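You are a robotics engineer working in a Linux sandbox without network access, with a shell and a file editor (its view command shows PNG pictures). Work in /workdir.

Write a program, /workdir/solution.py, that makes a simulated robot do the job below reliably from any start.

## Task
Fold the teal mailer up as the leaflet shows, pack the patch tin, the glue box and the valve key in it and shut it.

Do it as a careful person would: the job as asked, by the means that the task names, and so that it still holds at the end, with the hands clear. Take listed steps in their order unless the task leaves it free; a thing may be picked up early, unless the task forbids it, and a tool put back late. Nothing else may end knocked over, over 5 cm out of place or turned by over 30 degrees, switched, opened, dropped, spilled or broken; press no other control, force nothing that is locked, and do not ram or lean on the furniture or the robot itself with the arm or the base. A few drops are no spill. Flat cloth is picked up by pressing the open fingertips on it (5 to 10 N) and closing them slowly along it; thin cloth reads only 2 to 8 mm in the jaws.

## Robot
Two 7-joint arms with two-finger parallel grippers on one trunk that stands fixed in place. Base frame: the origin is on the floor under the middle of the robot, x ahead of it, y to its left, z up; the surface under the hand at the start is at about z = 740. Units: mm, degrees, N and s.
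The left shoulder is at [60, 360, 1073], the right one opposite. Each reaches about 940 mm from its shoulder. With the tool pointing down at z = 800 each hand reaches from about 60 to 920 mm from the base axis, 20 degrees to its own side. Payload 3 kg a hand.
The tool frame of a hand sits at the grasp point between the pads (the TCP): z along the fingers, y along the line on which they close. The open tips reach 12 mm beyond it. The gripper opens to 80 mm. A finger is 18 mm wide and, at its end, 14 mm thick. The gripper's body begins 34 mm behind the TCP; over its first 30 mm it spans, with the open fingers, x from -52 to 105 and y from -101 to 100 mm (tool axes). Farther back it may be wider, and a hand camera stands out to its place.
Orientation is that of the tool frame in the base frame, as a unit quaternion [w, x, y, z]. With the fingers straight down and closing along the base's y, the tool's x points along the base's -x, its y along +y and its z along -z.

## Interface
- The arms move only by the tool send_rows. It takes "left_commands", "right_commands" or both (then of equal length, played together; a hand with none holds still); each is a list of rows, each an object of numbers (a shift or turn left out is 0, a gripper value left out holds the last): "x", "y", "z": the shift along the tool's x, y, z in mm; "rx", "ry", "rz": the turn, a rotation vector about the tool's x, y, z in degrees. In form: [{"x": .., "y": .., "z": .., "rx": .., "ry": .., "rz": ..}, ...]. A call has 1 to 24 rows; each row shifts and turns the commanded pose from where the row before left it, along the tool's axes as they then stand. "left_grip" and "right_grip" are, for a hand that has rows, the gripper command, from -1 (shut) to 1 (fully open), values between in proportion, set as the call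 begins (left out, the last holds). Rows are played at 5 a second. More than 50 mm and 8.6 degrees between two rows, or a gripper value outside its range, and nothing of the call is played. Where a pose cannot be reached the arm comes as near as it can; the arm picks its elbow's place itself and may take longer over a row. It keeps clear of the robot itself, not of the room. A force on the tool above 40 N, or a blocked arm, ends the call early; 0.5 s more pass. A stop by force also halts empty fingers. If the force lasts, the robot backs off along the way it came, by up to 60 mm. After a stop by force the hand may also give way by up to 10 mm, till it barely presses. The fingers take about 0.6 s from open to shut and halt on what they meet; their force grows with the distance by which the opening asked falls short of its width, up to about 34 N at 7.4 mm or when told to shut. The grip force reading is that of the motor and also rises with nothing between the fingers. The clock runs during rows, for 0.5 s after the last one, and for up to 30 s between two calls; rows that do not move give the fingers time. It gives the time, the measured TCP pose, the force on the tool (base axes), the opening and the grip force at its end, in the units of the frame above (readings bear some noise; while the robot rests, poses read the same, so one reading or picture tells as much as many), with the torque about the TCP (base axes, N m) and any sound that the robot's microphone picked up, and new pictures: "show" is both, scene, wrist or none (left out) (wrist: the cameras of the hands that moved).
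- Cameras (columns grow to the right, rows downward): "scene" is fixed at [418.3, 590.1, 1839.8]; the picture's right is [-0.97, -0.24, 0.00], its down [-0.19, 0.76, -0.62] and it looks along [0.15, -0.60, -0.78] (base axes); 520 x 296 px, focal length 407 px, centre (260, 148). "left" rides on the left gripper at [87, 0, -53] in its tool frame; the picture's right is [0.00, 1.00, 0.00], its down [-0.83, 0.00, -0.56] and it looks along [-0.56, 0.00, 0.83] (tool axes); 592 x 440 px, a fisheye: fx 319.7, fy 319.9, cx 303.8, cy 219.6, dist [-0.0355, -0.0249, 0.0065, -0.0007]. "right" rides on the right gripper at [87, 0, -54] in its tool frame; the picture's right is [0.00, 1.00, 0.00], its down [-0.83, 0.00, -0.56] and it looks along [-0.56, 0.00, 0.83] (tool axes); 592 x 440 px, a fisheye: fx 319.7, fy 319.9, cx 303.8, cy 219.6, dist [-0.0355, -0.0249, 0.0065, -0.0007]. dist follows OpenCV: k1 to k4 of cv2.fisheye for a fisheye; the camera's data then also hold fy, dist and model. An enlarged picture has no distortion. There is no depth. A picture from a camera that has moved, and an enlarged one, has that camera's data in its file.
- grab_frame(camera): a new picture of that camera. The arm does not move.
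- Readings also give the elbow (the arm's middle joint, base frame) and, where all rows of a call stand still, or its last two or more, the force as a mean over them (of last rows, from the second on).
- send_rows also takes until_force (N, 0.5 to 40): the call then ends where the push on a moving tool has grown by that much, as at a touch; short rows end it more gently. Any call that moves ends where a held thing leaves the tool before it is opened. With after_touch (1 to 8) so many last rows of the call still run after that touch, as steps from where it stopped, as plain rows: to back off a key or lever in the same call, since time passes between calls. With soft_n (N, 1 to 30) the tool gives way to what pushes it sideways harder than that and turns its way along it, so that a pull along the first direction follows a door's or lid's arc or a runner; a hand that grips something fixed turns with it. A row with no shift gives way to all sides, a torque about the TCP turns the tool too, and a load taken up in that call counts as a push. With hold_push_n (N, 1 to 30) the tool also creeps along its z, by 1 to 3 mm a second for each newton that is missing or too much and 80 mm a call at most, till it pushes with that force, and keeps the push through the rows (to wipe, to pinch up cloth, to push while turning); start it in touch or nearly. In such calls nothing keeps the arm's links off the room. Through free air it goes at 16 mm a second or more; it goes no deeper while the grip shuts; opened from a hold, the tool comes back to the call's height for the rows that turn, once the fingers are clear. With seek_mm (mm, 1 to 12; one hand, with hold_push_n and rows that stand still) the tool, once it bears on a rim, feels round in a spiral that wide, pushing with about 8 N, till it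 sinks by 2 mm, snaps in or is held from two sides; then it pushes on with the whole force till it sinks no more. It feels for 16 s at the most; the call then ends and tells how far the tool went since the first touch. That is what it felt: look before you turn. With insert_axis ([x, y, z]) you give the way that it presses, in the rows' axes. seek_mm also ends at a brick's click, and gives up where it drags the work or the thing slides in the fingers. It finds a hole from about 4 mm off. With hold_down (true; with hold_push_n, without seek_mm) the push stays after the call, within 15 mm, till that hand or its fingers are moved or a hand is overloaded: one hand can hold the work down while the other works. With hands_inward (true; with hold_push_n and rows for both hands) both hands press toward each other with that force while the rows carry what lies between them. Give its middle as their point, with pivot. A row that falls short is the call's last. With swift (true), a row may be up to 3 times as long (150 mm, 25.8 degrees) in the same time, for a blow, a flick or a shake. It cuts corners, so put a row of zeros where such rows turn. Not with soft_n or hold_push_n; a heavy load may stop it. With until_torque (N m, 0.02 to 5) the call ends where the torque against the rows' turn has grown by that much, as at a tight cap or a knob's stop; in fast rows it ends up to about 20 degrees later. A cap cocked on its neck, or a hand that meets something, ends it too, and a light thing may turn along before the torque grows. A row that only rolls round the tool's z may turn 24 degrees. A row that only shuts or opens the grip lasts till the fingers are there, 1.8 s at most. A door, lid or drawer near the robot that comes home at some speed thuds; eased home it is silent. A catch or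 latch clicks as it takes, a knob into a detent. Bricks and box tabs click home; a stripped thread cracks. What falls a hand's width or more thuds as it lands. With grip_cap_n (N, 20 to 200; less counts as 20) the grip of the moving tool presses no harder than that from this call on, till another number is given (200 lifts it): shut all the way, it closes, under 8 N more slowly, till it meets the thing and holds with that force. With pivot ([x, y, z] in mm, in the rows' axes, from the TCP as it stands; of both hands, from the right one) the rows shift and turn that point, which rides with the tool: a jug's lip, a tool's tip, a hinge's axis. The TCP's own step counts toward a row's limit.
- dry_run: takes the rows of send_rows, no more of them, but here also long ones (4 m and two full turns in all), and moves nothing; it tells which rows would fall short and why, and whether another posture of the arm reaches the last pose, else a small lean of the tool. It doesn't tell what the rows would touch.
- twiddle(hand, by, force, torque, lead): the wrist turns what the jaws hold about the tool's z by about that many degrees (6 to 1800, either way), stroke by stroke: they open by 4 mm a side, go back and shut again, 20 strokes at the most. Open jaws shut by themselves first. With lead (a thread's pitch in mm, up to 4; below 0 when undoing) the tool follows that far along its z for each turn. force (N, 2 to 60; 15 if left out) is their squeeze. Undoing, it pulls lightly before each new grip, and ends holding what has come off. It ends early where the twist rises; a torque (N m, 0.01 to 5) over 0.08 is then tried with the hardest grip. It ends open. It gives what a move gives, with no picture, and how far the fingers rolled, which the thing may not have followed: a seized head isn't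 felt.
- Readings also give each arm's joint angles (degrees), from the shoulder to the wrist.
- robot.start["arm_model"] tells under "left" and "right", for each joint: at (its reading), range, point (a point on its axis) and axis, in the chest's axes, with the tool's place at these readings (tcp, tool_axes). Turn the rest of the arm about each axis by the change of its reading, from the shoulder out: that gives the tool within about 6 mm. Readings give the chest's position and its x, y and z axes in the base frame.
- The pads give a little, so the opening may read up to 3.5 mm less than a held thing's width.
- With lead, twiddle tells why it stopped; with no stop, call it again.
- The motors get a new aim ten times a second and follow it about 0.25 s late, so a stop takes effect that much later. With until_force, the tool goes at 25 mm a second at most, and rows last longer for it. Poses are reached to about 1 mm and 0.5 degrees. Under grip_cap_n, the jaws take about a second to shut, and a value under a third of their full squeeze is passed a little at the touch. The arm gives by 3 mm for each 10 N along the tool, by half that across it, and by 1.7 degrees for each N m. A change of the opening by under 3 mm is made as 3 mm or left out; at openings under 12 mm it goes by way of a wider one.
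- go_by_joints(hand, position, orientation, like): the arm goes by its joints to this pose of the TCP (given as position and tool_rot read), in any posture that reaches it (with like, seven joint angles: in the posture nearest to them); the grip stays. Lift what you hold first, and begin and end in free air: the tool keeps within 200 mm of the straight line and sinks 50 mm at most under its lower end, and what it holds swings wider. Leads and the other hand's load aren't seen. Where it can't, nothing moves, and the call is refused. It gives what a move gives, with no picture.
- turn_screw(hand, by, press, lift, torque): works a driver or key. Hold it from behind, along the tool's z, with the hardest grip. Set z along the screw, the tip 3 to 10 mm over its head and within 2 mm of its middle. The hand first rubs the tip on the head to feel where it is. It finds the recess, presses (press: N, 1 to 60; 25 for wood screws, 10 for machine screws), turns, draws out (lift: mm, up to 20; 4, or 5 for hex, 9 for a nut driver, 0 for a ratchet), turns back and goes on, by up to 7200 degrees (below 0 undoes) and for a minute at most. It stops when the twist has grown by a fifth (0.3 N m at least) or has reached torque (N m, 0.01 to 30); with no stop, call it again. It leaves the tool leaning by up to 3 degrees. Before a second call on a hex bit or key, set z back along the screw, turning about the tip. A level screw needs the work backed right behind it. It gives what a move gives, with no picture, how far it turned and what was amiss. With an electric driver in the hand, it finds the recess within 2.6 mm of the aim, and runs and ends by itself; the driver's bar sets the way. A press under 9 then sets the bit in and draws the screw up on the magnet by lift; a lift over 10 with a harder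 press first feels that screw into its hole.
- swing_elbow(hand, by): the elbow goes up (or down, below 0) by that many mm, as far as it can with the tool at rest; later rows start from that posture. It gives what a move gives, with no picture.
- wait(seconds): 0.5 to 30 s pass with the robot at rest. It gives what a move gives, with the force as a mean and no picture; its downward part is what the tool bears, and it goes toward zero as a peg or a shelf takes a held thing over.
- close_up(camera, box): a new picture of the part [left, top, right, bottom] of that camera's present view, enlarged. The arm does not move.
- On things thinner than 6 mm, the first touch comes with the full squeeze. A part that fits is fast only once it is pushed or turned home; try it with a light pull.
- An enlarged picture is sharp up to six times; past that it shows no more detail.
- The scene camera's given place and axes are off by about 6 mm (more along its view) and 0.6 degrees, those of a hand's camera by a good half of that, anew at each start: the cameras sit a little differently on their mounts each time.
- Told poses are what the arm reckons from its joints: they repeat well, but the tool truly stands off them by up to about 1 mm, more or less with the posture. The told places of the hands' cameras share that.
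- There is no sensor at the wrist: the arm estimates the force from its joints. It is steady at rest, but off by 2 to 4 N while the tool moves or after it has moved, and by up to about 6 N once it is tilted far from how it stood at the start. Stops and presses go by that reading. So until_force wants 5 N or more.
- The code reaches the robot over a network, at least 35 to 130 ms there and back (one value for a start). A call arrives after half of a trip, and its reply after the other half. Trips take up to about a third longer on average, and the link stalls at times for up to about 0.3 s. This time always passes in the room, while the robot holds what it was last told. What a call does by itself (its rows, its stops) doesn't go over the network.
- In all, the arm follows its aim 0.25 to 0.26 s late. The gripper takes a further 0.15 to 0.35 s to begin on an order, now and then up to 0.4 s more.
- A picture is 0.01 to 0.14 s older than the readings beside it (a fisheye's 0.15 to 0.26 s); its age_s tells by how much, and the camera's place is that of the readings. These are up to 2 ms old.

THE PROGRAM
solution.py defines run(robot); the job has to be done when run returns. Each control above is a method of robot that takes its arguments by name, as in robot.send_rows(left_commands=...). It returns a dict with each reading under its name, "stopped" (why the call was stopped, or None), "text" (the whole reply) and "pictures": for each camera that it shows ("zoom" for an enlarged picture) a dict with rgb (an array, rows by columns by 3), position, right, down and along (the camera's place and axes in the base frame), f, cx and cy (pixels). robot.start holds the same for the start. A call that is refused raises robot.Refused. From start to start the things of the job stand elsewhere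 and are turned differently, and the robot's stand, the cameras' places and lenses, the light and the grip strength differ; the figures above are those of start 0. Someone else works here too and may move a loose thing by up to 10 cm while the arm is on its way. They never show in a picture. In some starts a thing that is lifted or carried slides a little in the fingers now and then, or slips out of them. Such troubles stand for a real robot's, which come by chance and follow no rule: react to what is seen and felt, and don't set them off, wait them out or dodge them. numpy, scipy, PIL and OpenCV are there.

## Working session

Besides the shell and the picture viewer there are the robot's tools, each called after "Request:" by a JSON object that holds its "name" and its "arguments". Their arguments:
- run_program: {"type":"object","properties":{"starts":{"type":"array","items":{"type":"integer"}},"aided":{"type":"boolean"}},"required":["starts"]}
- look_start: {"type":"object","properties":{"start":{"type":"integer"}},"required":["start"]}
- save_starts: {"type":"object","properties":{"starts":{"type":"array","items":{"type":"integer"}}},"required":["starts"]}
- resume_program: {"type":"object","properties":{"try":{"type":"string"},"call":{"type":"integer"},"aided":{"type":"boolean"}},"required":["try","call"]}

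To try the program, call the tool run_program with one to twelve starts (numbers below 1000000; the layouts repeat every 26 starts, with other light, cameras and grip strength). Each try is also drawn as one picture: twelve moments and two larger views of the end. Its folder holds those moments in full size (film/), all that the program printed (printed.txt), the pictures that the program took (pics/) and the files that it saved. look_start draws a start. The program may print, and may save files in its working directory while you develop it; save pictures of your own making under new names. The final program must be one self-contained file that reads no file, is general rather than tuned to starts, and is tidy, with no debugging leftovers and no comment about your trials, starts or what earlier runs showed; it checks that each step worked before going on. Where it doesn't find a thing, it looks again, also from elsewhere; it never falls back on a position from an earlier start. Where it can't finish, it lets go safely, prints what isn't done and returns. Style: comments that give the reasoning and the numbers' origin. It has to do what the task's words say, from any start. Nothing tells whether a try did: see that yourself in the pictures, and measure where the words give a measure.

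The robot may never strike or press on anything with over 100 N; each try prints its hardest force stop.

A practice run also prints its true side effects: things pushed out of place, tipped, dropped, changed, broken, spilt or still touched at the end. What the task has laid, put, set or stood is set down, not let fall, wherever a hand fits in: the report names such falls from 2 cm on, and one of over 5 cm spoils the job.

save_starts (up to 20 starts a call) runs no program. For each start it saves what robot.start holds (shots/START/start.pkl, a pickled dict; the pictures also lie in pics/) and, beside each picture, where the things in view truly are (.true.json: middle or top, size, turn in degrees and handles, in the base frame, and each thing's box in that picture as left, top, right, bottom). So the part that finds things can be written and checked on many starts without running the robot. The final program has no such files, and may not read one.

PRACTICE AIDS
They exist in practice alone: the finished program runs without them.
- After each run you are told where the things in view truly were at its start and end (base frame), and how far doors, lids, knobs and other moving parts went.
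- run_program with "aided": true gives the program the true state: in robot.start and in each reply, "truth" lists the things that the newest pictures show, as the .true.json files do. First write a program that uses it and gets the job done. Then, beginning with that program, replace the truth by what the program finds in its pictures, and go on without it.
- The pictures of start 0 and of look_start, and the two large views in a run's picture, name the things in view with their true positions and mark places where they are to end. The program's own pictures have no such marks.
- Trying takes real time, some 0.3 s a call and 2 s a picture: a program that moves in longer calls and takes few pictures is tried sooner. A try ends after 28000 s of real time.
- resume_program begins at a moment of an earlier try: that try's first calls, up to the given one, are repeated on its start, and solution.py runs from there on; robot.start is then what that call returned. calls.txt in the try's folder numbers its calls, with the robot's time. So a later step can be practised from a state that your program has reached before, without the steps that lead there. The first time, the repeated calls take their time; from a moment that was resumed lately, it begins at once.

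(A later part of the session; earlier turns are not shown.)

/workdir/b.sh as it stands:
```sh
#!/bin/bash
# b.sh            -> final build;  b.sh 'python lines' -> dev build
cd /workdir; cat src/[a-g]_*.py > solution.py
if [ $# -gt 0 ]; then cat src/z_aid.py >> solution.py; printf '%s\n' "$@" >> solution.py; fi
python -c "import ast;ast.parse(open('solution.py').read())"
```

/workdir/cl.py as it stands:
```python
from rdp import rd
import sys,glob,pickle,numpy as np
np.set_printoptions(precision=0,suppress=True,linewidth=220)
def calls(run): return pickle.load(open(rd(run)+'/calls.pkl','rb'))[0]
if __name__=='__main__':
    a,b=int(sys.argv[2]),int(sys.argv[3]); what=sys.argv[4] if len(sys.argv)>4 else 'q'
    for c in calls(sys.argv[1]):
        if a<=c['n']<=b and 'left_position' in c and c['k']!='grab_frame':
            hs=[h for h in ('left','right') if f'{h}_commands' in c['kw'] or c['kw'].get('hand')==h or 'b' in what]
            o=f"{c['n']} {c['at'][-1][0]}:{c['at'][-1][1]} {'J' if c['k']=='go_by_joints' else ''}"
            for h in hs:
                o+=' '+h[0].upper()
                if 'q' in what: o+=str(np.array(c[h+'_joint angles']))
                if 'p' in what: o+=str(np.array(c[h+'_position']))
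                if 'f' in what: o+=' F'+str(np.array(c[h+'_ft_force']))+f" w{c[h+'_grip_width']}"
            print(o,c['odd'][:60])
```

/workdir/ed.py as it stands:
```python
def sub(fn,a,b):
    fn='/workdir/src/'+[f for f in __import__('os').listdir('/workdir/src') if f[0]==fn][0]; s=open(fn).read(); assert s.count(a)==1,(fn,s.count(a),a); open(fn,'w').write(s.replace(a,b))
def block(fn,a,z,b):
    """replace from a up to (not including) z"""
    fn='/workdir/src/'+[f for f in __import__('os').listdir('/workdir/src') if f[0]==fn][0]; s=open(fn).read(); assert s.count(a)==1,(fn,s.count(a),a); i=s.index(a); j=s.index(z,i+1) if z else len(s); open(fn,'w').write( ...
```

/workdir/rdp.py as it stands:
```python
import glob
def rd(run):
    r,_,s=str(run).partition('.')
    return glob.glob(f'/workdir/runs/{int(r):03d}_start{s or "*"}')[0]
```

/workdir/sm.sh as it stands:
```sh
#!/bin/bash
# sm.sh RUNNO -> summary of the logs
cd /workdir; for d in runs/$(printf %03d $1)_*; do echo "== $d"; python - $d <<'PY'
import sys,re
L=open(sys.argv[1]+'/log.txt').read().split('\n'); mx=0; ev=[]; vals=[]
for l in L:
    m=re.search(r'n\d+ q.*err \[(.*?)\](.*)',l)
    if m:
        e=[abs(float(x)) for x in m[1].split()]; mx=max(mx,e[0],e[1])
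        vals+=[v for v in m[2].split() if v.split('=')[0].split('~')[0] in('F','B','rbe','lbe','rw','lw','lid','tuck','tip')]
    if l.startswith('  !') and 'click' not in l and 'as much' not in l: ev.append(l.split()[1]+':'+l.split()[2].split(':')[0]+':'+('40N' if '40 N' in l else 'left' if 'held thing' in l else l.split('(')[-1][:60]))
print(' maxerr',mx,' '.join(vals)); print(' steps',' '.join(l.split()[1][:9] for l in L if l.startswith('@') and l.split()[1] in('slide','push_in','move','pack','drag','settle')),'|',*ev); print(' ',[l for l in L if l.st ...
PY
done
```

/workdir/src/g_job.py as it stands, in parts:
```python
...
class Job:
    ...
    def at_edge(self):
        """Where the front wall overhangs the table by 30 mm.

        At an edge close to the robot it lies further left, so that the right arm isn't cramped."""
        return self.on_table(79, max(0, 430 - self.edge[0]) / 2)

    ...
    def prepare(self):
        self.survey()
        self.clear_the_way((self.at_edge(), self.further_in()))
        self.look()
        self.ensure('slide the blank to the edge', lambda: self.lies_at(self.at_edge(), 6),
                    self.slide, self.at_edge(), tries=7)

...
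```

Request:
{"name": "run_program", "arguments": {"starts": [3,19,12,9,21,22], "aided": true}}

```text
start 3: the program ran to its end; ended at 269 s after 146 calls; force stops 0; side effects: none; picture: runs/081_start3/film.png
truly, at the start (base frame, mm): teal mailer middle [523.0, -224.0, 742.0], turned -81.0 degrees; patch tin middle [540.0, 140.0, 748.0], turned 179.0 degrees; teal mailer inside top [527.0, -223.0, 743.0], turned -81.0 degrees; glue box middle [500.0, -507.0, 748.0], turned 54.0 degrees; valve key middle [701.0, -490.0, 748.0], turned 128.0 degrees; teal mailer left inner wall middle [494.0, -45.0, 742.0], turned to -0.0 degrees (shut 90.0, open 0.0); teal mailer left wall top middle [499.0, -76.0, 742.0], turned to -0.0 degrees (shut 90.0, open 0.0); teal mailer left outer wall middle [504.0, -108.0, 742.0], turned to 0.0 degrees (shut 90.0, open 0.0); teal mailer right front ear middle [462.0, -343.0, 741.0], turned to 0.0 degrees (shut 90.0, open 0.0); teal mailer right inner wall middle [552.0, -403.0, 742.0], turned to -0.0 degrees (shut 90.0, open 0.0); teal mailer left front ear middle [428.0, -131.0, 742.0], turned to 0.0 degrees (shut 90.0, open 0.0); teal mailer left back ear middle [584.0, -105.0, 742.0], turned to -0.0 degrees (shut 90.0, open 0.0); teal mailer right wall top middle [547.0, -372.0, 742.0], turned to -0.0 degrees (shut 90.0, open 0.0); teal mailer right outer wall middle [542.0, -340.0, 742.0], turned to 0.0 degrees (shut 90.0, open 0.0); teal mailer left lid wing middle [665.0, -101.0, 741.0], turned to 0.0 degrees (shut 90.0, open 0.0); teal mailer front wall middle [444.0, -237.0, 742.0], turned to -0.0 degrees (shut 90.0, open 0.0)
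truly, at the end (base frame, mm): teal mailer middle [434.0, 33.0, 753.0], turned -93.0 degrees; patch tin middle [754.0, 215.0, 748.0], turned 179.0 degrees; teal mailer inside top [438.0, 33.0, 754.0], turned -93.0 degrees; glue box middle [419.0, -464.0, 748.0], turned 54.0 degrees; valve key middle [701.0, -490.0, 748.0], turned 128.0 degrees; teal mailer left inner wall middle [445.0, 214.0, 755.0], turned to -0.0 degrees (shut 90.0, open 0.0); teal mailer right inner wall middle [423.0, -148.0, 755.0], turned to 0.0 degrees (shut 90.0, open 0.0); teal mailer left wall top middle [443.0, 183.0, 754.0], turned to -0.0 degrees (shut 90.0, open 0.0); teal mailer right wall top middle [425.0, -116.0, 754.0], turned to 0.0 degrees (shut 90.0, open 0.0); teal mailer left outer wall middle [441.0, 150.0, 754.0], turned to 1.2 degrees (shut 90.0, open 0.0); teal mailer right outer wall middle [427.0, -84.0, 754.0], turned to 1.2 degrees (shut 90.0, open 0.0); teal mailer right back ear middle [505.0, -79.0, 742.0], turned to 0.0 degrees (shut 90.0, open 0.0); teal mailer left front ear middle [363.0, 145.0, 772.0], turned to 0.0 degrees (shut 90.0, open 0.0); teal mailer left back ear middle [518.0, 136.0, 742.0], turned to 0.0 degrees (shut 90.0, open 0.0); teal mailer right front ear middle [350.0, -69.0, 772.0], turned to 0.1 degrees (shut 90.0, open 0.0); teal mailer right lid wing middle [586.0, -74.0, 742.0], turned to 0.1 degrees (shut 90.0, open 0.0)
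truly, parts that move: teal mailer left inner wall turns from 90 (shut) to 0 (open) degrees: -0 at the start, -0 to -0 on the way, -0 at the end; teal mailer left wall top turns from 90 (shut) to 0 (open) degrees: -0 at the start, -0 to -0 on the way, -0 at the end; teal mailer left outer wall turns from 90 (shut) to 0 (open) degrees: 0 at the start, 0 to 1.5 on the way, 1.2 at the end; teal mailer right front ear turns from 90 (shut) to 0 (open) degrees: 0 at the start, 0 to 0.1 on the way, 0.1 at the end; teal mailer right inner wall turns from 90 (shut) to 0 (open) degrees: -0 at the start, -0 to -0 on the way, 0 at the end; teal mailer left front ear turns from 90 (shut) to 0 (open) degrees: 0 at the start, 0 to 0 on the way, 0 at the end; teal mailer left back ear turns from 90 (shut) to 0 (open) degrees: -0 at the start, -0 to -0 on the way, 0 at the end; teal mailer right wall top turns from 90 (shut) to 0 (open) degrees: -0 at the start, -0 to -0 on the way, 0 at the end

start 19: the program ran to its end; ended at 275 s after 140 calls; force stops 0; side effects: none; picture: runs/081_start19/film.png
truly, at the start (base frame, mm): teal mailer middle [465.0, -114.0, 742.0], turned -124.0 degrees; patch tin middle [541.0, 251.0, 748.0], turned 120.0 degrees; teal mailer inside top [468.0, -117.0, 743.0], turned -124.0 degrees; glue box middle [412.0, -436.0, 748.0], turned -118.0 degrees; valve key middle [647.0, -468.0, 748.0], turned -46.0 degrees; teal mailer left front ear middle [458.0, 19.0, 742.0], turned to 0.0 degrees (shut 90.0, open 0.0); teal mailer front wall middle [398.0, -70.0, 741.0], turned to -0.0 degrees (shut 90.0, open 0.0); teal mailer left outer wall middle [529.0, -17.0, 742.0], turned to 0.0 degrees (shut 90.0, open 0.0);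 teal mailer left wall top middle [547.0, 10.0, 742.0], turned to -0.0 degrees (shut 90.0, open 0.0); teal mailer right lid wing middle [544.0, -284.0, 741.0], turned to 0.0 degrees (shut 90.0, open 0.0); teal mailer left inner wall middle [565.0, 37.0, 742.0], turned to -0.0 degrees (shut 90.0, open 0.0); teal mailer right back ear middle [471.0, -248.0, 741.0], turned to -0.0 degrees (shut 90.0, open 0.0); teal mailer right inner wall middle [364.0, -266.0, 742.0], turned to -0.0 degrees (shut 90.0, open 0.0); teal mailer right wall top middle [382.0, -239.0, 742.0], turned to -0.0 degrees (shut 90.0, open 0.0); teal mailer right outer wall middle [400.0, -212.0, 742.0], turned to 0.0 degrees (shut 90.0, open 0.0); teal mailer left back ear middle [590.0, -69.0, 742.0], turned to -0.0 degrees (shut 90.0, open 0.0)
truly, at the end (base frame, mm): teal mailer middle [437.0, 34.0, 753.0], turned -93.0 degrees; patch tin middle [541.0, 396.0, 748.0], turned 120.0 degrees; teal mailer inside top [441.0, 34.0, 754.0], turned -93.0 degrees; glue box middle [412.0, -436.0, 748.0], turned -118.0 degrees; valve key middle [647.0, -468.0, 748.0], turned -46.0 degrees; teal mailer left inner wall middle [447.0, 216.0, 755.0], turned to -0.0 degrees (shut 90.0, open 0.0); teal mailer right inner wall middle [427.0, -147.0, 755.0], turned to -0.0 degrees (shut 90.0, open 0.0); teal mailer left wall top middle [445.0, 184.0, 754.0], turned to -0.0 degrees (shut 90.0, open 0.0); teal mailer right wall top middle [429.0, -115.0, 754.0], turned to 0.0 degrees (shut 90.0, open 0.0); teal mailer left outer wall middle [443.0, 152.0, 754.0], turned to 1.1 degrees (shut 90.0, open 0.0); teal mailer right outer wall middle [430.0, -83.0, 754.0], turned to 1.1 degrees (shut 90.0, open 0.0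); teal mailer right back ear middle [509.0, -77.0, 742.0], turned to 0.0 degrees (shut 90.0, open 0.0); teal mailer left front ear middle [365.0, 146.0, 771.0], turned to 0.1 degrees (shut 90.0, open 0.0); teal mailer left back ear middle [520.0, 138.0, 742.0], turned to 0.1 degrees (shut 90.0, open 0.0); teal mailer right front ear middle [354.0, -69.0, 771.0], turned to 0.0 degrees (shut 90.0, open 0.0); teal mailer right lid wing middle [590.0, -72.0, 742.0], turned to 0.1 degrees (shut 90.0, open 0.0)
truly, parts that move: teal mailer left front ear turns from 90 (shut) to 0 (open) degrees: 0 at the start, 0 to 0.1 on the way, 0.1 at the end; teal mailer front wall turns from 90 (shut) to 0 (open) degrees: -0 at the start, -0 to 5.4 on the way, 1.1 at the end; teal mailer left outer wall turns from 90 (shut) to 0 (open) degrees: 0 at the start, 0 to 1.9 on the way, 1.1 at the end; teal mailer left wall top turns from 90 (shut) to 0 (open) degrees: -0 at the start, -0 to -0 on the way, -0 at the end; teal mailer right lid wing turns from 90 (shut) to 0 (open) degrees: 0 at the start, 0 to 0.1 on the way, 0.1 at the end; teal mailer left inner wall turns from 90 (shut) to 0 (open) degrees: -0 at the start, -0 to -0 on the way, -0 at the end; teal mailer right back ear turns from 90 (shut) to 0 (open) degrees: -0 at the start, -0 to -0 on the way, 0 at the end; teal mailer right inner wall turns from 90 (shut) to 0 (open) degrees: -0 at the start, -0 to -0 on the way, -0 at the end

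start 12: the program ran to its end; ended at 286 s after 146 calls; force stops 0; side effects: none; picture: runs/081_start12/film.png
truly, at the start (base frame, mm): teal mailer middle [558.0, -57.0, 742.0], turned -122.0 degrees; patch tin middle [572.0, 179.0, 748.0], turned -55.0 degrees; teal mailer inside top [562.0, -59.0, 743.0], turned -122.0 degrees; glue box middle [571.0, -320.0, 748.0], turned 99.0 degrees; valve key middle [717.0, -391.0, 748.0], turned -35.0 degrees; teal mailer left front ear middle [548.0, 76.0, 742.0], turned to 0.0 degrees (shut 90.0, open 0.0); teal mailer front wall middle [490.0, -15.0, 742.0], turned to -0.0 degrees (shut 90.0, open 0.0); teal mailer left outer wall middle [620.0, 43.0, 742.0], turned to 0.0 degrees (shut 90.0, open 0.0); teal mailer left wall top middle [637.0, 70.0, 742.0], turned to -0.0 degrees (shut 90.0, open 0.0); teal mailer right inner wall middle [463.0, -211.0, 742.0], turned to -0.0 degrees (shut 90.0, open 0.0); teal mailer left inner wall middle [654.0, 97.0, 742.0], turned to -0.0 degrees (shut 90.0, open 0.0); teal mailer right wall top middle [479.0, -185.0, 742.0], turned to -0.0 degrees (shut 90.0, open 0.0); teal mailer right front ear middle [434.0, -107.0, 742.0], turned to 0.0 degrees (shut 90.0, open 0.0); teal mailer right outer wall middle [496.0, -157.0, 742.0], turned to 0.0 degrees (shut 90.0, open 0.0); teal mailer left back ear middle [682.0, -8.0, 741.0], turned to 0.0 degrees (shut 90.0, open 0.0); teal mailer back wall middle [627.0, -100.0, 741.0], turned to -0.0 degrees (shut 90.0, open 0.0)
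truly, at the end (base frame, mm): teal mailer middle [483.0, 10.0, 753.0], turned -93.0 degrees; patch tin middle [755.0, 215.0, 748.0], turned -55.0 degrees; teal mailer inside top [488.0, 10.0, 753.0], turned -93.0 degrees; glue box middle [525.0, -420.0, 748.0], turned 99.0 degrees; valve key middle [717.0, -391.0, 748.0], turned -35.0 degrees; teal mailer right inner wall middle [473.0, -171.0, 755.0], turned to -0.0 degrees (shut 90.0, open 0.0); teal mailer left inner wall middle [495.0, 191.0, 755.0], turned to 0.0 degrees (shut 90.0, open 0.0); teal mailer right wall top middle [475.0, -139.0, 754.0], turned to -0.0 degrees (shut 90.0, open 0.0); teal mailer left wall top middle [493.0, 160.0, 754.0], turned to 0.0 degrees (shut 90.0, open 0.0); teal mailer right outer wall middle [477.0, -107.0, 753.0], turned to 1.2 degrees (shut 90.0, open 0.0); teal mailer left outer wall middle [491.0, 128.0, 753.0], turned to 1.2 degrees (shut 90.0, open 0.0); teal mailer left front ear middle [413.0, 122.0, 770.0], turned to 0.0 degrees (shut 90.0, open 0.0); teal mailer right front ear middle [400.0, -92.0, 770.0], turned to 0.0 degrees (shut 90.0, open 0.0); teal mailer right back ear middle [555.0, -102.0, 742.0], turned to 0.0 degrees (shut 90.0, open 0.0); teal mailer left back ear middle [568.0, 113.0, 742.0], turned to 0.0 degrees (shut 90.0, open 0.0); teal mailer right lid wing middle [636.0, -97.0, 742.0], turned to 0.0 degrees (shut 90.0, open 0.0)
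truly, parts that move: teal mailer left front ear turns from 90 (shut) to 0 (open) degrees: 0 at the start, 0 to 0 on the way, 0 at the end; teal mailer front wall turns from 90 (shut) to 0 (open) degrees: -0 at the start, -0 to 5.3 on the way, 1 at the end; teal mailer left outer wall turns from 90 (shut) to 0 (open) degrees: 0 at the start, 0 to 1.2 on the way, 1.2 at the end; teal mailer left wall top turns from 90 (shut) to 0 (open) degrees: -0 at the start, -0 to -0 on the way, 0 at the end; teal mailer right inner wall turns from 90 (shut) to 0 (open) degrees: -0 at the start, -0 to -0 on the way, -0 at the end; teal mailer left inner wall turns from 90 (shut) to 0 (open) degrees: -0 at the start, -0 to -0 on the way, 0 at the end; teal mailer right wall top turns from 90 (shut) to 0 (open) degrees: -0 at the start, -0 to -0 on the way, -0 at the end; teal mailer right front ear turns from 90 (shut) to 0 (open) degrees: 0 at the start, 0 to 0.1 on the way, 0 at the end

start 9: the program ran to its end; ended at 264 s after 145 calls; force stops 0; side effects: none; picture: runs/081_start9/film.png
truly, at the start (base frame, mm): teal mailer middle [602.0, -142.0, 742.0], turned -73.0 degrees; patch tin middle [692.0, 129.0, 748.0], turned 52.0 degrees; teal mailer inside top [606.0, -141.0, 743.0], turned -73.0 degrees; glue box middle [514.0, -473.0, 748.0], turned -140.0 degrees; valve key middle [480.0, -351.0, 748.0], turned 165.0 degrees; teal mailer left inner wall middle [547.0, 31.0, 742.0], turned to -0.0 degrees (shut 90.0, open 0.0); teal mailer left wall top middle [557.0, 1.0, 742.0], turned to -0.0 degrees (shut 90.0, open 0.0); teal mailer left front ear middle [494.0, -64.0, 742.0], turned to 0.0 degrees (shut 90.0, open 0.0); teal mailer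 left outer wall middle [567.0, -30.0, 742.0], turned to 0.0 degrees (shut 90.0, open 0.0); teal mailer right front ear middle [559.0, -268.0, 742.0], turned to 0.0 degrees (shut 90.0, open 0.0); teal mailer left back ear middle [645.0, -16.0, 741.0], turned to 0.0 degrees (shut 90.0, open 0.0); teal mailer right inner wall middle [656.0, -315.0, 742.0], turned to -0.0 degrees (shut 90.0, open 0.0); teal mailer right wall top middle [647.0, -285.0, 742.0], turned to -0.0 degrees (shut 90.0, open 0.0); teal mailer front wall middle [525.0, -166.0, 742.0], turned to -0.0 degrees (shut 90.0, open 0.0); teal mailer right outer wall middle [637.0, -254.0, 742.0], turned to 0.0 degrees (shut 90.0, open 0.0); teal mailer left lid wing middle [725.0, -1.0, 741.0], turned to 0.0 degrees (shut 90.0, open 0.0)
truly, at the end (base frame, mm): teal mailer middle [486.0, 11.0, 753.0], turned -89.0 degrees; patch tin middle [752.0, 214.0, 748.0], turned 52.0 degrees; teal mailer inside top [491.0, 11.0, 753.0], turned -89.0 degrees; glue box middle [514.0, -473.0, 748.0], turned -140.0 degrees; valve key middle [627.0, -434.0, 748.0], turned 165.0 degrees; teal mailer right inner wall middle [490.0, -171.0, 755.0], turned to 0.0 degrees (shut 90.0, open 0.0); teal mailer left inner wall middle [484.0, 192.0, 755.0], turned to -0.0 degrees (shut 90.0, open 0.0); teal mailer right wall top middle [489.0, -139.0, 754.0], turned to 0.0 degrees (shut 90.0, open 0.0); teal mailer left wall top middle [484.0, 161.0, 754.0], turned to -0.0 degrees (shut 90.0, open 0.0); teal mailer right outer wall middle [488.0, -107.0, 753.0], turned to 1.2 degrees (shut 90.0, open 0.0); teal mailer left outer wall middle [485.0, 128.0, 753.0], turned to 1.2 degrees (shut 90.0, open 0.0); teal mailer right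 front ear middle [411.0, -98.0, 770.0], turned to 0.0 degrees (shut 90.0, open 0.0); teal mailer left front ear middle [408.0, 117.0, 770.0], turned to 0.0 degrees (shut 90.0, open 0.0); teal mailer left back ear middle [563.0, 119.0, 742.0], turned to 0.0 degrees (shut 90.0, open 0.0); teal mailer right back ear middle [566.0, -95.0, 742.0], turned to 0.0 degrees (shut 90.0, open 0.0); teal mailer left lid wing middle [643.0, 111.0, 742.0], turned to 0.1 degrees (shut 90.0, open 0.0)
truly, parts that move: teal mailer left inner wall turns from 90 (shut) to 0 (open) degrees: -0 at the start, -0 to -0 on the way, -0 at the end; teal mailer left wall top turns from 90 (shut) to 0 (open) degrees: -0 at the start, -0 to -0 on the way, -0 at the end; teal mailer left front ear turns from 90 (shut) to 0 (open) degrees: 0 at the start, 0 to 0.1 on the way, 0 at the end; teal mailer left outer wall turns from 90 (shut) to 0 (open) degrees: 0 at the start, 0 to 1.3 on the way, 1.2 at the end; teal mailer right front ear turns from 90 (shut) to 0 (open) degrees: 0 at the start, 0 to 0 on the way, 0 at the end; teal mailer left back ear turns from 90 (shut) to 0 (open) degrees: 0 at the start, 0 to 0 on the way, 0 at the end; teal mailer right inner wall turns from 90 (shut) to 0 (open) degrees: -0 at the start, -0 to -0 on the way, 0 at the end; teal mailer right wall top turns from 90 (shut) to 0 (open) degrees: -0 at the start, -0 to -0 on the way, 0 at the end

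start 21: the program ran to its end; ended at 271 s after 145 calls; force stops 0; side effects: none; picture: runs/081_start21/film.png
truly, at the start (base frame, mm): teal mailer middle [579.0, -91.0, 742.0], turned -63.0 degrees; patch tin middle [666.0, 224.0, 748.0], turned -27.0 degrees; teal mailer inside top [583.0, -89.0, 743.0], turned -63.0 degrees; glue box middle [561.0, -323.0, 748.0], turned 174.0 degrees; valve key middle [546.0, -438.0, 748.0], turned -2.0 degrees; teal mailer left lid wing middle [677.0, 69.0, 741.0], turned to 0.0 degrees (shut 90.0, open 0.0); teal mailer left back ear middle [601.0, 41.0, 741.0], turned to 0.0 degrees (shut 90.0, open 0.0); teal mailer lid middle [721.0, -18.0, 741.0], turned to 0.0 degrees (shut 90.0, open 0.0); teal mailer left wall top middle [511.0, 43.0, 742.0], turned to -0.0 degrees (shut 90.0, open 0.0); teal mailer left outer wall middle [526.0, 14.0, 742.0], turned to 0.0 degrees (shut 90.0, open 0.0); teal mailer left inner wall middle [497.0, 71.0, 742.0], turned to -0.0 degrees (shut 90.0, open 0.0); teal mailer back wall middle [651.0, -54.0, 741.0], turned to -0.0 degrees (shut 90.0, open 0.0); teal mailer tuck flap middle [788.0, 16.0, 741.0], turned to 0.0 degrees (shut 90.0, open 0.0); teal mailer right front ear middle [558.0, -223.0, 742.0], turned to 0.0 degrees (shut 90.0, open 0.0); teal mailer front wall middle [508.0, -127.0, 742.0], turned to -0.0 degrees (shut 90.0, open 0.0); teal mailer left front ear middle [460.0, -31.0, 742.0], turned to 0.0 degrees (shut 90.0, open 0.0)
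truly, at the end (base frame, mm): teal mailer middle [488.0, 12.0, 753.0], turned -87.0 degrees; patch tin middle [756.0, 225.0, 748.0], turned -27.0 degrees; teal mailer inside top [492.0, 12.0, 753.0], turned -87.0 degrees; glue box middle [660.0, -414.0, 748.0], turned 174.0 degrees; valve key middle [546.0, -438.0, 748.0], turned -2.0 degrees; teal mailer right inner wall middle [498.0, -169.0, 755.0], turned to -0.0 degrees (shut 90.0, open 0.0); teal mailer left inner wall middle [478.0, 193.0, 755.0], turned to -0.0 degrees (shut 90.0, open 0.0); teal mailer right wall top middle [496.0, -138.0, 754.0], turned to -0.0 degrees (shut 90.0, open 0.0); teal mailer left wall top middle [480.0, 162.0, 754.0], turned to 0.0 degrees (shut 90.0, open 0.0); teal mailer right outer wall middle [494.0, -105.0, 753.0], turned to 1.2 degrees (shut 90.0, open 0.0); teal mailer right front ear middle [417.0, -99.0, 770.0], turned to 0.0 degrees (shut 90.0, open 0.0); teal mailer left outer wall middle [481.0, 129.0, 753.0], turned to 1.2 degrees (shut 90.0, open 0.0); teal mailer left front ear middle [405.0, 115.0, 770.0], turned to 0.0 degrees (shut 90.0, open 0.0); teal mailer left back ear middle [559.0, 124.0, 742.0], turned to 0.0 degrees (shut 90.0, open 0.0); teal mailer right back ear middle [571.0, -91.0, 742.0], turned to 0.0 degrees (shut 90.0, open 0.0); teal mailer left lid wing middle [640.0, 119.0, 742.0], turned to 0.1 degrees (shut 90.0, open 0.0)
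truly, parts that move: teal mailer left lid wing turns from 90 (shut) to 0 (open) degrees: 0 at the start, 0 to 0.1 on the way, 0.1 at the end; teal mailer left back ear turns from 90 (shut) to 0 (open) degrees: 0 at the start, 0 to 0 on the way, 0 at the end; teal mailer lid turns from 90 (shut) to 0 (open) degrees: 0 at the start, 0 to 0.5 on the way, 0.5 at the end; teal mailer left wall top turns from 90 (shut) to 0 (open) degrees: -0 at the start, -0 to -0 on the way, 0 at the end; teal mailer left outer wall turns from 90 (shut) to 0 (open) degrees: 0 at the start, 0 to 1.2 on the way, 1.2 at the end; teal mailer left inner wall turns from 90 (shut) to 0 (open) degrees: -0 at the start, -0 to -0 on the way, -0 at the end; teal mailer back wall turns from 90 (shut) to 0 (open) degrees: -0 at the start, -0 to 38.4 on the way, 12.3 at the end; teal mailer tuck flap turns from 90 (shut) to 0 (open) degrees: 0 at the start, 0 to 0 on the way, -0 at the end

start 22: the program ran to its end; ended at 296 s after 164 calls; force stops 0; side effects: none; picture: runs/081_start22/film.png
truly, at the start (base frame, mm): teal mailer middle [562.0, 71.0, 742.0], turned -92.0 degrees; patch tin middle [455.0, 262.0, 748.0], turned 148.0 degrees; teal mailer inside top [566.0, 71.0, 743.0], turned -92.0 degrees; glue box middle [666.0, -201.0, 748.0], turned 167.0 degrees; valve key middle [481.0, -334.0, 748.0], turned 63.0 degrees; teal mailer left back ear middle [645.0, 176.0, 741.0], turned to 0.0 degrees (shut 90.0, open 0.0); teal mailer left wall top middle [567.0, 221.0, 742.0], turned to -0.0 degrees (shut 90.0, open 0.0); teal mailer left outer wall middle [566.0, 188.0, 742.0], turned to 0.0 degrees (shut 90.0, open 0.0); teal mailer left inner wall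 middle [568.0, 252.0, 742.0], turned to -0.0 degrees (shut 90.0, open 0.0); teal mailer left lid wing middle [725.0, 164.0, 741.0], turned to 0.0 degrees (shut 90.0, open 0.0); teal mailer left front ear middle [487.0, 181.0, 742.0], turned to 0.0 degrees (shut 90.0, open 0.0); teal mailer back wall middle [643.0, 68.0, 741.0], turned to -0.0 degrees (shut 90.0, open 0.0); teal mailer lid middle [721.0, 66.0, 741.0], turned to 0.0 degrees (shut 90.0, open 0.0); teal mailer front wall middle [482.0, 74.0, 742.0], turned to -0.0 degrees (shut 90.0, open 0.0); teal mailer tuck flap middle [797.0, 63.0, 741.0], turned to 0.0 degrees (shut 90.0, open 0.0); teal mailer right back ear middle [637.0, -39.0, 742.0], turned to -0.0 degrees (shut 90.0, open 0.0)
truly, at the end (base frame, mm): teal mailer middle [487.0, 16.0, 753.0], turned -88.0 degrees; patch tin middle [457.0, 390.0, 748.0], turned 148.0 degrees; teal mailer inside top [491.0, 16.0, 754.0], turned -88.0 degrees; glue box middle [769.0, -341.0, 748.0], turned 166.0 degrees; valve key middle [519.0, -413.0, 748.0], turned 64.0 degrees; teal mailer right inner wall middle [492.0, -166.0, 755.0], turned to 0.0 degrees (shut 90.0, open 0.0); teal mailer left inner wall middle [482.0, 197.0, 755.0], turned to 0.0 degrees (shut 90.0, open 0.0); teal mailer right wall top middle [491.0, -134.0, 755.0], turned to -0.0 degrees (shut 90.0, open 0.0); teal mailer left wall top middle [483.0, 165.0, 755.0], turned to 0.0 degrees (shut 90.0, open 0.0); teal mailer right outer wall middle [490.0, -102.0, 754.0], turned to 1.1 degrees (shut 90.0, open 0.0); teal mailer left outer wall middle [484.0, 133.0, 754.0], turned to 1.1 degrees (shut 90.0, open 0.0); teal mailer right front ear middle [413.0, -94.0, 772.0], turned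 to 0.0 degrees (shut 90.0, open 0.0); teal mailer left front ear middle [407.0, 121.0, 772.0], turned to 0.0 degrees (shut 90.0, open 0.0); teal mailer left back ear middle [561.0, 125.0, 742.0], turned to 0.0 degrees (shut 90.0, open 0.0); teal mailer right back ear middle [567.0, -90.0, 742.0], turned to 0.0 degrees (shut 90.0, open 0.0); teal mailer left lid wing middle [642.0, 118.0, 742.0], turned to 0.0 degrees (shut 90.0, open 0.0)
truly, parts that move: teal mailer left back ear turns from 90 (shut) to 0 (open) degrees: 0 at the start, 0 to 0 on the way, 0 at the end; teal mailer left wall top turns from 90 (shut) to 0 (open) degrees: -0 at the start, -0 to -0 on the way, 0 at the end; teal mailer left outer wall turns from 90 (shut) to 0 (open) degrees: 0 at the start, 0 to 1.7 on the way, 1.1 at the end; teal mailer left inner wall turns from 90 (shut) to 0 (open) degrees: -0 at the start, -0 to -0 on the way, 0 at the end; teal mailer left lid wing turns from 90 (shut) to 0 (open) degrees: 0 at the start, 0 to 0 on the way, 0 at the end; teal mailer left front ear turns from 90 (shut) to 0 (open) degrees: 0 at the start, 0 to 0 on the way, 0 at the end; teal mailer back wall turns from 90 (shut) to 0 (open) degrees: -0 at the start, -0 to 38.4 on the way, 13.1 at the end; teal mailer lid turns from 90 (shut) to 0 (open) degrees: 0 at the start, 0 to 0.5 on the way, 0.4 at the end
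```

```bash
cd /workdir && for d in runs/081_*; do echo "== $d"; grep -E "^  L[0-9]+ n|^@ slide|^  !|While" $d/log.txt | awk '/@ slide/{if(!s)printf "%s ", p; s=1; next} {p=$4} s{ if ($1 ~ /^L/) printf "%s ", $4; else print $0}'; echo; done; python cl.py 81.19 85 118 qpf | cut -c1-150
```

```text
== runs/081_start12
(558,-57,-32) (496,3,-14) (487,7,-7) (481,11,-3) (482,10,-3) 
== runs/081_start19
(465,-114,-34) (444,16,-19) (437,31,-9) (435,35,-6) (434,35,-3) (435,34,-3) 
== runs/081_start21
(579,-91,27) (500,-4,10) (489,10,6) (485,13,3) (487,12,3) 
== runs/081_start22
(562,71,-2) (506,25,2) (490,16,3) (484,16,1) (485,16,2) 
== runs/081_start3
(523,-224,9) (445,-22,-6) (434,24,-6) (431,34,-3) (432,33,-3) 
== runs/081_start9
(602,-142,17) (507,-24,4) (491,1,2) (484,11,1) (485,11,1) 
85 withdraw:873 J L[  3. -13.  -2. 151.  24.  38. -88.][490. 329. 970.] F[ 2.  2. -0.] w80.0 
86 withdraw:873 J R[ 12. -12.  -1. 151.  24.  35. -77.][ 490. -251.  970.] F[ 1.  0. -0.] w80.0 
87 pictures_of_mailer:1199  L[ 12. -26.  16. 154.  27.  42. -62.][ 418.  154. 1028.] F[2. 2. 1.] w80.0 R[ 21. -19.  16. 148.  23.  38. -50.][ 418.  -7
90 pictures_of_mailer:1202  L[  3. -13.  -2. 151.  24.  38. -87.][490. 328. 971.] F[ 1.  2. -1.] w80.0 R[ 13. -12.  -2. 151.  24.  35. -77.][ 490. -25
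91 withdraw:873 J L[ -6.  -1.  -0. 136.  32.  69.  40.][489. 321. 970.] F[2. 2. 0.] w80.0 
92 come_to:877  L[ 12.  18.  22. 136.  54.  36.  50.][437.  31. 851.] F[2. 0. 1.] w80.0 
93 press:884  L[ 12.  32.  23. 131.  59.  27.  41.][437.  30. 764.] F[0. 2. 0.] w80.0 
94 press:885  L[ 12.  33.  23. 131.  59.  27.  40.][437.  31. 758.] F[-0.  2.  8.] w80.0 
95 slide:1315  L[  9.  32.  28. 134.  74.  20.  36.][430.  38. 758.] F[-1. -1. 10.] w80.0 
96 lift:894  L[  9.  30.  28. 135.  73.  20.  38.][430.  39. 771.] F[ 0.  2. -1.] w80.0 
97 lift:895  L[  9.  13.  27. 141.  64.  30.  53.][430.  40. 865.] F[2. 1. 1.] w80.0 
98 withdraw:866  L[-12. -12.  16. 148.   5.  44.  76.][491. 329. 971.] F[ 1.  1. -0.] w80.0 
99 withdraw:873 J L[  2. -13.  -2. 151.  24.  38. -88.][490. 329. 970.] F[2. 0. 0.] w80.0 
100 withdraw:873 J R[ 13. -12.  -2. 151.  24.  35. -77.][ 490. -251.  970.] F[2. 1. 0.] w80.0 
101 pictures_of_mailer:1199  L[ 12. -27.  16. 154.  27.  42. -62.][ 418.  153. 1028.] F[0. 1. 1.] w80.0 R[ 22. -18.  15. 148.  22.  38. -50.][ 418.  -
104 pictures_of_mailer:1202  L[  2. -13.  -2. 151.  24.  38. -88.][490. 329. 970.] F[ 1. -0. -0.] w80.0 R[ 14. -12.  -2. 151.  23.  35. -77.][ 490. -2
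105 withdraw:873 J L[ -6.  -1.  -0. 136.  32.  68.  42.][490. 325. 970.] F[ 0.  2. -1.] w80.0 
106 come_to:877  L[ 11.  17.  23. 137.  56.  34.  50.][435.  35. 850.] F[2. 2. 1.] w80.0 
107 press:884  L[ 11.  31.  24. 132.  62.  26.  40.][435.  34. 764.] F[1. 0. 1.] w80.0 
108 press:885  L[ 11.  33.  24. 132.  62.  25.  40.][435.  34. 758.] F[-1.  1. 10.] w80.0 
109 slide:1315  L[ 10.  32.  27. 134.  71.  21.  37.][430.  37. 758.] F[ 0. -3.  9.] w80.0 
110 lift:894  L[ 10.  30.  27. 135.  70.  22.  39.][430.  39. 770.] F[ 1.  1. -0.] w80.0 
111 lift:895  L[ 10.  13.  26. 141.  62.  31.  53.][430.  40. 865.] F[ 3.  2. -1.] w80.0 
112 withdraw:866  L[-11. -12.  15. 148.   4.  44.  75.][490. 330. 971.] F[ 1. -0.  0.] w80.0 
113 withdraw:873 J L[  3. -13.  -2. 151.  24.  38. -87.][490. 328. 970.] F[ 3.  1. -0.] w80.0 
114 withdraw:873 J R[ 14. -12.  -2. 151.  23.  35. -77.][ 490. -250.  970.] F[ 1. -0. -1.] w80.0 
115 pictures_of_mailer:1199  L[ 12. -26.  16. 154.  27.  42. -62.][ 418.  154. 1028.] F[2. 2. 0.] w80.0 R[ 20. -19.  16. 148.  23.  38. -50.][ 418.  -
118 pictures_of_mailer:1202  L[  3. -13.  -2. 151.  24.  38. -88.][490. 330. 970.] F[ 1.  1. -1.] w80.0 R[ 13. -12.  -1. 151.  24.  35. -77.][ 490. -2
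```

```bash
cd /workdir && python - <<'EOF'
from ed import *
sub('g',"self.slide, self.at_edge(), tries=7)","self.slide, self.at_edge(), tries=8)")
EOF
./b.sh 'USE_TRUTH=False'
```

```text
(no output)
```

Request:
{"name": "run_program", "arguments": {"starts": [24,16,14], "aided": true}}

```text
start 24: the program ran to its end; ended at 533 s after 270 calls; force stops 3, the hardest at 579 N; side effects: rk box on the floor; picture: runs/082_start24/film.png
truly, at the start (base frame, mm): teal mailer middle [496.0, -48.0, 742.0], turned -115.0 degrees; patch tin middle [456.0, 175.0, 748.0], turned 81.0 degrees; teal mailer inside top [500.0, -49.0, 743.0], turned -115.0 degrees; glue box middle [509.0, -456.0, 748.0], turned 37.0 degrees; valve key middle [571.0, -349.0, 748.0], turned -155.0 degrees; teal mailer left wall top middle [559.0, 89.0, 742.0], turned to -0.0 degrees (shut 90.0, open 0.0); teal mailer left inner wall middle [572.0, 117.0, 742.0], turned to -0.0 degrees (shut 90.0, open 0.0); teal mailer left outer wall middle [545.0, 59.0, 742.0], turned to 0.0 degrees (shut 90.0, open 0.0); teal mailer left front ear middle [469.0, 83.0, 742.0], turned to 0.0 degrees (shut 90.0, open 0.0); teal mailer left back ear middle [613.0, 17.0, 741.0], turned to 0.0 degrees (shut 90.0, open 0.0); teal mailer front wall middle [423.0, -14.0, 742.0], turned to -0.0 degrees (shut 90.0, open 0.0); teal mailer left lid wing middle [682.0, -25.0, 741.0], turned to 0.0 degrees (shut 90.0, open 0.0); teal mailer back wall middle [570.0, -81.0, 741.0], turned to -0.0 degrees (shut 90.0, open 0.0); teal mailer right inner wall middle [421.0, -213.0, 742.0], turned to -0.0 degrees (shut 90.0, open 0.0); teal mailer right back ear middle [523.0, -178.0, 741.0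], turned to -0.0 degrees (shut 90.0, open 0.0); teal mailer lid middle [641.0, -114.0, 741.0], turned to 0.0 degrees (shut 90.0, open 0.0)
truly, at the end (base frame, mm): patch tin middle [417.0, 335.0, 748.0], turned 85.0 degrees; glue box middle [509.0, -456.0, 748.0], turned 37.0 degrees; valve key middle [615.0, -410.0, 748.0], turned -155.0 degrees
truly, parts that move: teal mailer left wall top turns from 90 (shut) to 0 (open) degrees: -0 at the start, -0.1 to -0 on the way, -0.1 at the end; teal mailer left inner wall turns from 90 (shut) to 0 (open) degrees: -0 at the start, -0 to 0.5 on the way, 0.5 at the end; teal mailer left outer wall turns from 90 (shut) to 0 (open) degrees: 0 at the start, 0 to 1.9 on the way, 0.6 at the end; teal mailer left front ear turns from 90 (shut) to 0 (open) degrees: 0 at the start, -51 to 0 on the way, -26.5 at the end; teal mailer left back ear turns from 90 (shut) to 0 (open) degrees: 0 at the start, 0 to 0 on the way, 0 at the end; teal mailer front wall turns from 90 (shut) to 0 (open) degrees: -0 at the start, -0 to 152.6 on the way, 90.1 at the end; teal mailer left lid wing turns from 90 (shut) to 0 (open) degrees: 0 at the start, 0 to 0.1 on the way, -0 at the end; teal mailer back wall turns from 90 (shut) to 0 (open) degrees: -0 at the start, -0 to 38.4 on the way, 28.2 at the end
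n60 While trying to set the patch tin aside: stopped in row 8 (left hand): the held thing left the tool; the comma
n219 While trying to fold the back wall: the fingers found nothing to hold down
n235 While trying to push the mailer in: the left hand holds 0.0 mm, not 3.0 mm
n248 While trying to push the mailer in: the left hand holds 0.0 mm, not 3.0 mm
n261 While trying to push the mailer in: the left hand holds 0.0 mm, not 3.0 mm
n270 Stopped: could not push the mailer in. Not done: folding the walls, packing the three things, shutting the lid

start 16: the program ran to its end; ended at 998 s after 502 calls; force stops 0; side effects: none; picture: runs/082_start16/film.png
truly, at the start (base frame, mm): teal mailer middle [617.0, -70.0, 742.0], turned -76.0 degrees; patch tin middle [595.0, 244.0, 748.0], turned 30.0 degrees; teal mailer inside top [621.0, -69.0, 743.0], turned -76.0 degrees; glue box middle [625.0, -492.0, 748.0], turned -25.0 degrees; valve key middle [728.0, -340.0, 748.0], turned 165.0 degrees; teal mailer left inner wall middle [574.0, 107.0, 742.0], turned to -0.0 degrees (shut 90.0, open 0.0); teal mailer left wall top middle [582.0, 76.0, 742.0], turned to -0.0 degrees (shut 90.0, open 0.0); teal mailer left outer wall middle [589.0, 45.0, 742.0], turned to 0.0 degrees (shut 90.0, open 0.0); teal mailer left back ear middle [669.0, 53.0, 741.0], turned to 0.0 degrees (shut 90.0, open 0.0); teal mailer left front ear middle [515.0, 16.0, 742.0], turned to 0.0 degrees (shut 90.0, open 0.0); teal mailer left lid wing middle [749.0, 63.0, 741.0], turned to 0.0 degrees (shut 90.0, open 0.0); teal mailer back wall middle [695.0, -51.0, 741.0], turned to -0.0 degrees (shut 90.0, open 0.0); teal mailer front wall middle [539.0, -88.0, 742.0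], turned to -0.0 degrees (shut 90.0, open 0.0); teal mailer right inner wall middle [659.0, -246.0, 742.0], turned to -0.0 degrees (shut 90.0, open 0.0); teal mailer right front ear middle [565.0, -193.0, 742.0], turned to 0.0 degrees (shut 90.0, open 0.0); teal mailer right wall top middle [652.0, -215.0, 742.0], turned to -0.0 degrees (shut 90.0, open 0.0)
truly, at the end (base frame, mm): teal mailer right wall top middle [580.0, -86.0, 800.0], turned to 81.9 degrees (shut 90.0, open 0.0); teal mailer left wall top middle [576.0, 85.0, 800.0], turned to 81.3 degrees (shut 90.0, open 0.0); teal mailer right outer wall middle [580.0, -89.0, 771.0], turned to 89.6 degrees (shut 90.0, open 0.0); teal mailer left outer wall middle [576.0, 88.0, 771.0], turned to 89.6 degrees (shut 90.0, open 0.0); teal mailer right inner wall middle [580.0, -82.0, 772.0], turned to 97.4 degrees (shut 90.0, open 0.0); teal mailer left inner wall middle [576.0, 81.0, 772.0], turned to 97.9 degrees (shut 90.0, open 0.0); teal mailer left lid wing middle [577.0, 75.0, 776.0], turned to 95.5 degrees (shut 90.0, open 0.0); teal mailer lid middle [578.0, 0.0, 797.0], turned to 91.3 degrees (shut 90.0, open 0.0); teal mailer front wall middle [526.0, -2.0, 770.0], turned to 89.1 degrees (shut 90.0, open 0.0); teal mailer tuck flap middle [529.0, -2.0, 769.0], turned to 88.2 degrees (shut 90.0, open 0.0); teal mailer back wall middle [629.0, 1.0, 771.0], turned to 91.3 degrees (shut 90.0, open 0.0)
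truly, parts that move: teal mailer left inner wall turns from 90 (shut) to 0 (open) degrees: -0 at the start, -0 to 98.6 on the way, 97.9 at the end; teal mailer left wall top turns from 90 (shut) to 0 (open) degrees: -0 at the start, -0.1 to 94.9 on the way, 81.3 at the end; teal mailer left outer wall turns from 90 (shut) to 0 (open) degrees: 0 at the start, 0 to 90.4 on the way, 89.6 at the end; teal mailer left back ear turns from 90 (shut) to 0 (open) degrees: 0 at the start, -5.3 to 90 on the way, 89.5 at the end; teal mailer left front ear turns from 90 (shut) to 0 (open) degrees: 0 at the start, -28.8 to 172 on the way, 89.4 at the end; teal mailer left lid wing turns from 90 (shut) to 0 (open) degrees: 0 at the start, 0 to 159.4 on the way, 95.5 at the end; teal mailer back wall turns from 90 (shut) to 0 (open) degrees: -0 at the start, -0 to 91.3 on the way, 91.3 at the end; teal mailer front wall turns from 90 (shut) to 0 (open) degrees: -0 at the start, -0 to 147.2 on the way, 89.1 at the end
n502 The mailer is folded, packed and shut.

start 14: the program ran to its end; ended at 1188 s after 574 calls; force stops 0; side effects: none; picture: runs/082_start14/film.png
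truly, at the start (base frame, mm): teal mailer middle [580.0, -56.0, 742.0], turned -116.0 degrees; patch tin middle [461.0, 148.0, 748.0], turned -58.0 degrees; teal mailer inside top [584.0, -58.0, 743.0], turned -116.0 degrees; glue box middle [438.0, -360.0, 748.0], turned 147.0 degrees; valve key middle [661.0, -338.0, 748.0], turned -146.0 degrees; teal mailer left inner wall middle [661.0, 106.0, 742.0], turned to -0.0 degrees (shut 90.0, open 0.0); teal mailer left wall top middle [647.0, 78.0, 742.0], turned to -0.0 degrees (shut 90.0, open 0.0); teal mailer left outer wall middle [632.0, 49.0, 742.0], turned to 0.0 degrees (shut 90.0, open 0.0); teal mailer left front ear middle [557.0, 75.0, 742.0], turned to 0.0 degrees (shut 90.0, open 0.0); teal mailer left back ear middle [699.0, 5.0, 741.0], turned to 0.0 degrees (shut 90.0, open 0.0); teal mailer left lid wing middle [767.0, -39.0, 741.0], turned to 0.0 degrees (shut 90.0, open 0.0); teal mailer front wall middle [509.0, -21.0, 742.0], turned to -0.0 degrees (shut 90.0, open 0.0); teal mailer right inner wall middle [500.0, -219.0, 742.0], turned to -0.0 degrees (shut 90.0, open 0.0); teal mailer back wall middle [653.0, -92.0, 741.0], turned to -0.0 degrees (shut 90.0, open 0.0); teal mailer right wall top middle [514.0, -191.0, 742.0], turned to -0.0 degrees (shut 90.0, open 0.0); teal mailer right outer wall middle [528.0, -162.0, 742.0], turned to 0.0 degrees (shut 90.0, open 0.0)
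truly, at the end (base frame, mm): teal mailer right wall top middle [568.0, -87.0, 800.0], turned to 88.0 degrees (shut 90.0, open 0.0); teal mailer left wall top middle [572.0, 83.0, 800.0], turned to 85.1 degrees (shut 90.0, open 0.0); teal mailer right outer wall middle [568.0, -91.0, 771.0], turned to 89.5 degrees (shut 90.0, open 0.0); teal mailer left outer wall middle [572.0, 86.0, 771.0], turned to 89.5 degrees (shut 90.0, open 0.0); teal mailer right inner wall middle [568.0, -83.0, 772.0], turned to 91.3 degrees (shut 90.0, open 0.0); teal mailer left inner wall middle [572.0, 79.0, 772.0], turned to 94.2 degrees (shut 90.0, open 0.0); teal mailer left lid wing middle [573.0, 73.0, 776.0], turned to 94.7 degrees (shut 90.0, open 0.0); teal mailer lid middle [570.0, -2.0, 797.0], turned to 91.3 degrees (shut 90.0, open 0.0); teal mailer front wall middle [518.0, -1.0, 770.0], turned to 89.1 degrees (shut 90.0, open 0.0); teal mailer tuck flap middle [521.0, -1.0, 769.0], turned to 88.2 degrees (shut 90.0, open 0.0); teal mailer back wall middle [621.0, -3.0, 771.0], turned to 91.3 degrees (shut 90.0, open 0.0)
truly, parts that move: teal mailer left inner wall turns from 90 (shut) to 0 (open) degrees: -0 at the start, -0 to 94.7 on the way, 94.2 at the end; teal mailer left wall top turns from 90 (shut) to 0 (open) degrees: -0 at the start, -0.1 to 96.5 on the way, 85.1 at the end; teal mailer left outer wall turns from 90 (shut) to 0 (open) degrees: 0 at the start, 0 to 90.4 on the way, 89.5 at the end; teal mailer left front ear turns from 90 (shut) to 0 (open) degrees: 0 at the start, -52.7 to 172 on the way, 89.4 at the end; teal mailer left back ear turns from 90 (shut) to 0 (open) degrees: 0 at the start, -5.3 to 90 on the way, 89.5 at the end; teal mailer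 left lid wing turns from 90 (shut) to 0 (open) degrees: 0 at the start, 0 to 158.1 on the way, 94.7 at the end; teal mailer front wall turns from 90 (shut) to 0 (open) degrees: -0 at the start, -0 to 153.1 on the way, 89.1 at the end; teal mailer right inner wall turns from 90 (shut) to 0 (open) degrees: -0 at the start, -0 to 109.3 on the way, 91.3 at the end
n79 While trying to set the patch tin aside: the fingers closed to 0.0 mm
n574 The mailer is folded, packed and shut.
```

```bash
cd /workdir && ./sm.sh 82; for d in runs/082_*; do grep -A2 "@ push_in" $d/log.txt | cut -c1-150; grep -B1 "@ push_in" $d/log.txt | head -1 | cut -c1-150; done
```

```text
== runs/082_start14
 maxerr 1.7 tip=12(+0) B~11 F=91(-0) tip=0(-0) lid=1(+0) B~66 rbe=75(-0) lbe=74(-0) B=85(+1) B~87 B=89(-0) B~89 tuck=72(+2) rw=94(-1) lw=95(-1) lid=91(+15) tuck~88
 steps move move move move slide slide slide push_in pack pack pack |
  ["END {'patch tin': ([580.0, -8.0, 751.0], -30.0, 0), 'glue box': ([575.0, 37.0, 751.0], 179.0, 0), 'valve key': ([576.0, -45.0, 751.0], 179.0, 0)}"]
== runs/082_start16
 maxerr 6.8 tip=13(-0) B~12 F=87(-1) tip=0(+1) lid=1(+1) B~68 rbe=71(+1) lbe=75(+0) B=86(+1) B~87 B=89(-1) B~93 tuck=73(+1) rw=94(+1) lw=96(+1) lid=91(-7) tuck~94
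 steps move move slide push_in pack pack pack |
  ["END {'patch tin': ([594.0, -6.0, 751.0], 62.0, 0), 'glue box': ([582.0, 35.0, 751.0], 3.0, 0), 'valve key': ([587.0, -44.0, 751.0], 180.0, 0)}"]
== runs/082_start24
 maxerr 169.9 tip=13(-0) B~12 F=90(-0) tip=0(+17) B=28(-9) lid=0(+39) tip=28(-28) B~67 lid~4 tip=28(-28) tip=28(-28) tip=28(-28)
 steps move move slide slide slide push_in push_in push_in | 60:move:left 187:fold_back_wall:40N 189:fold_back_wall:40N 197:press:left hand): passed its limit at 579 N 220:let_go:  ! 220 let_go:1281 heard: thud, thud, thud
  ["END {'patch tin': ([417.0, 335.0, 748.0], 85.0, 0), 'glue box': ([509.0, -456.0, 748.0], 37.0, 0), 'valve key': ([615.0, -410.0, 748.0], -155.0, 0)}"]
@ push_in  n246 502s
  L23 n262 q0.86 (578,-1,-0) err [ 0.5  0.2 -0.2] 
@ fold_ears right n262 531s
  L22 n246 q0.79 (433,37,-0) err [ 0.6  0.7 -0.1] tip=0(-0) lid=1(+0) B~66
@ push_in  n169 339s
  L15 n184 q0.89 (581,1,0) err [-0.5 -0.5  0. ] 
@ fold_ears right n184 360s
  L14 n169 q0.86 (590,-8,5) err [-0.7 -0.7  0.1] tip=0(+1) lid=1(+1) B~68
@ push_in  n231 466s
While trying to push the mailer in: the left hand holds 0.0 mm, not 3.0 mm
  L18 n244 q0.00 (339,-311,-41) err [-15.7 169.9  20.4] tip=28(-28)
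@ push_in  n244 488s
While trying to push the mailer in: the left hand holds 0.0 mm, not 3.0 mm
  L19 n257 q0.00 (339,-311,-41) err [-15.7 169.9  20.4] tip=28(-28)
@ push_in  n257 510s
While trying to push the mailer in: the left hand holds 0.0 mm, not 3.0 mm
  L20 n270 q0.00 (339,-311,-41) err [-15.7 169.9  20.4] tip=28(-28)
  L17 n231 q0.00 (339,-311,-41) err [-15.7 169.9  20.4] tip=28(-28) B~67 lid~4
```

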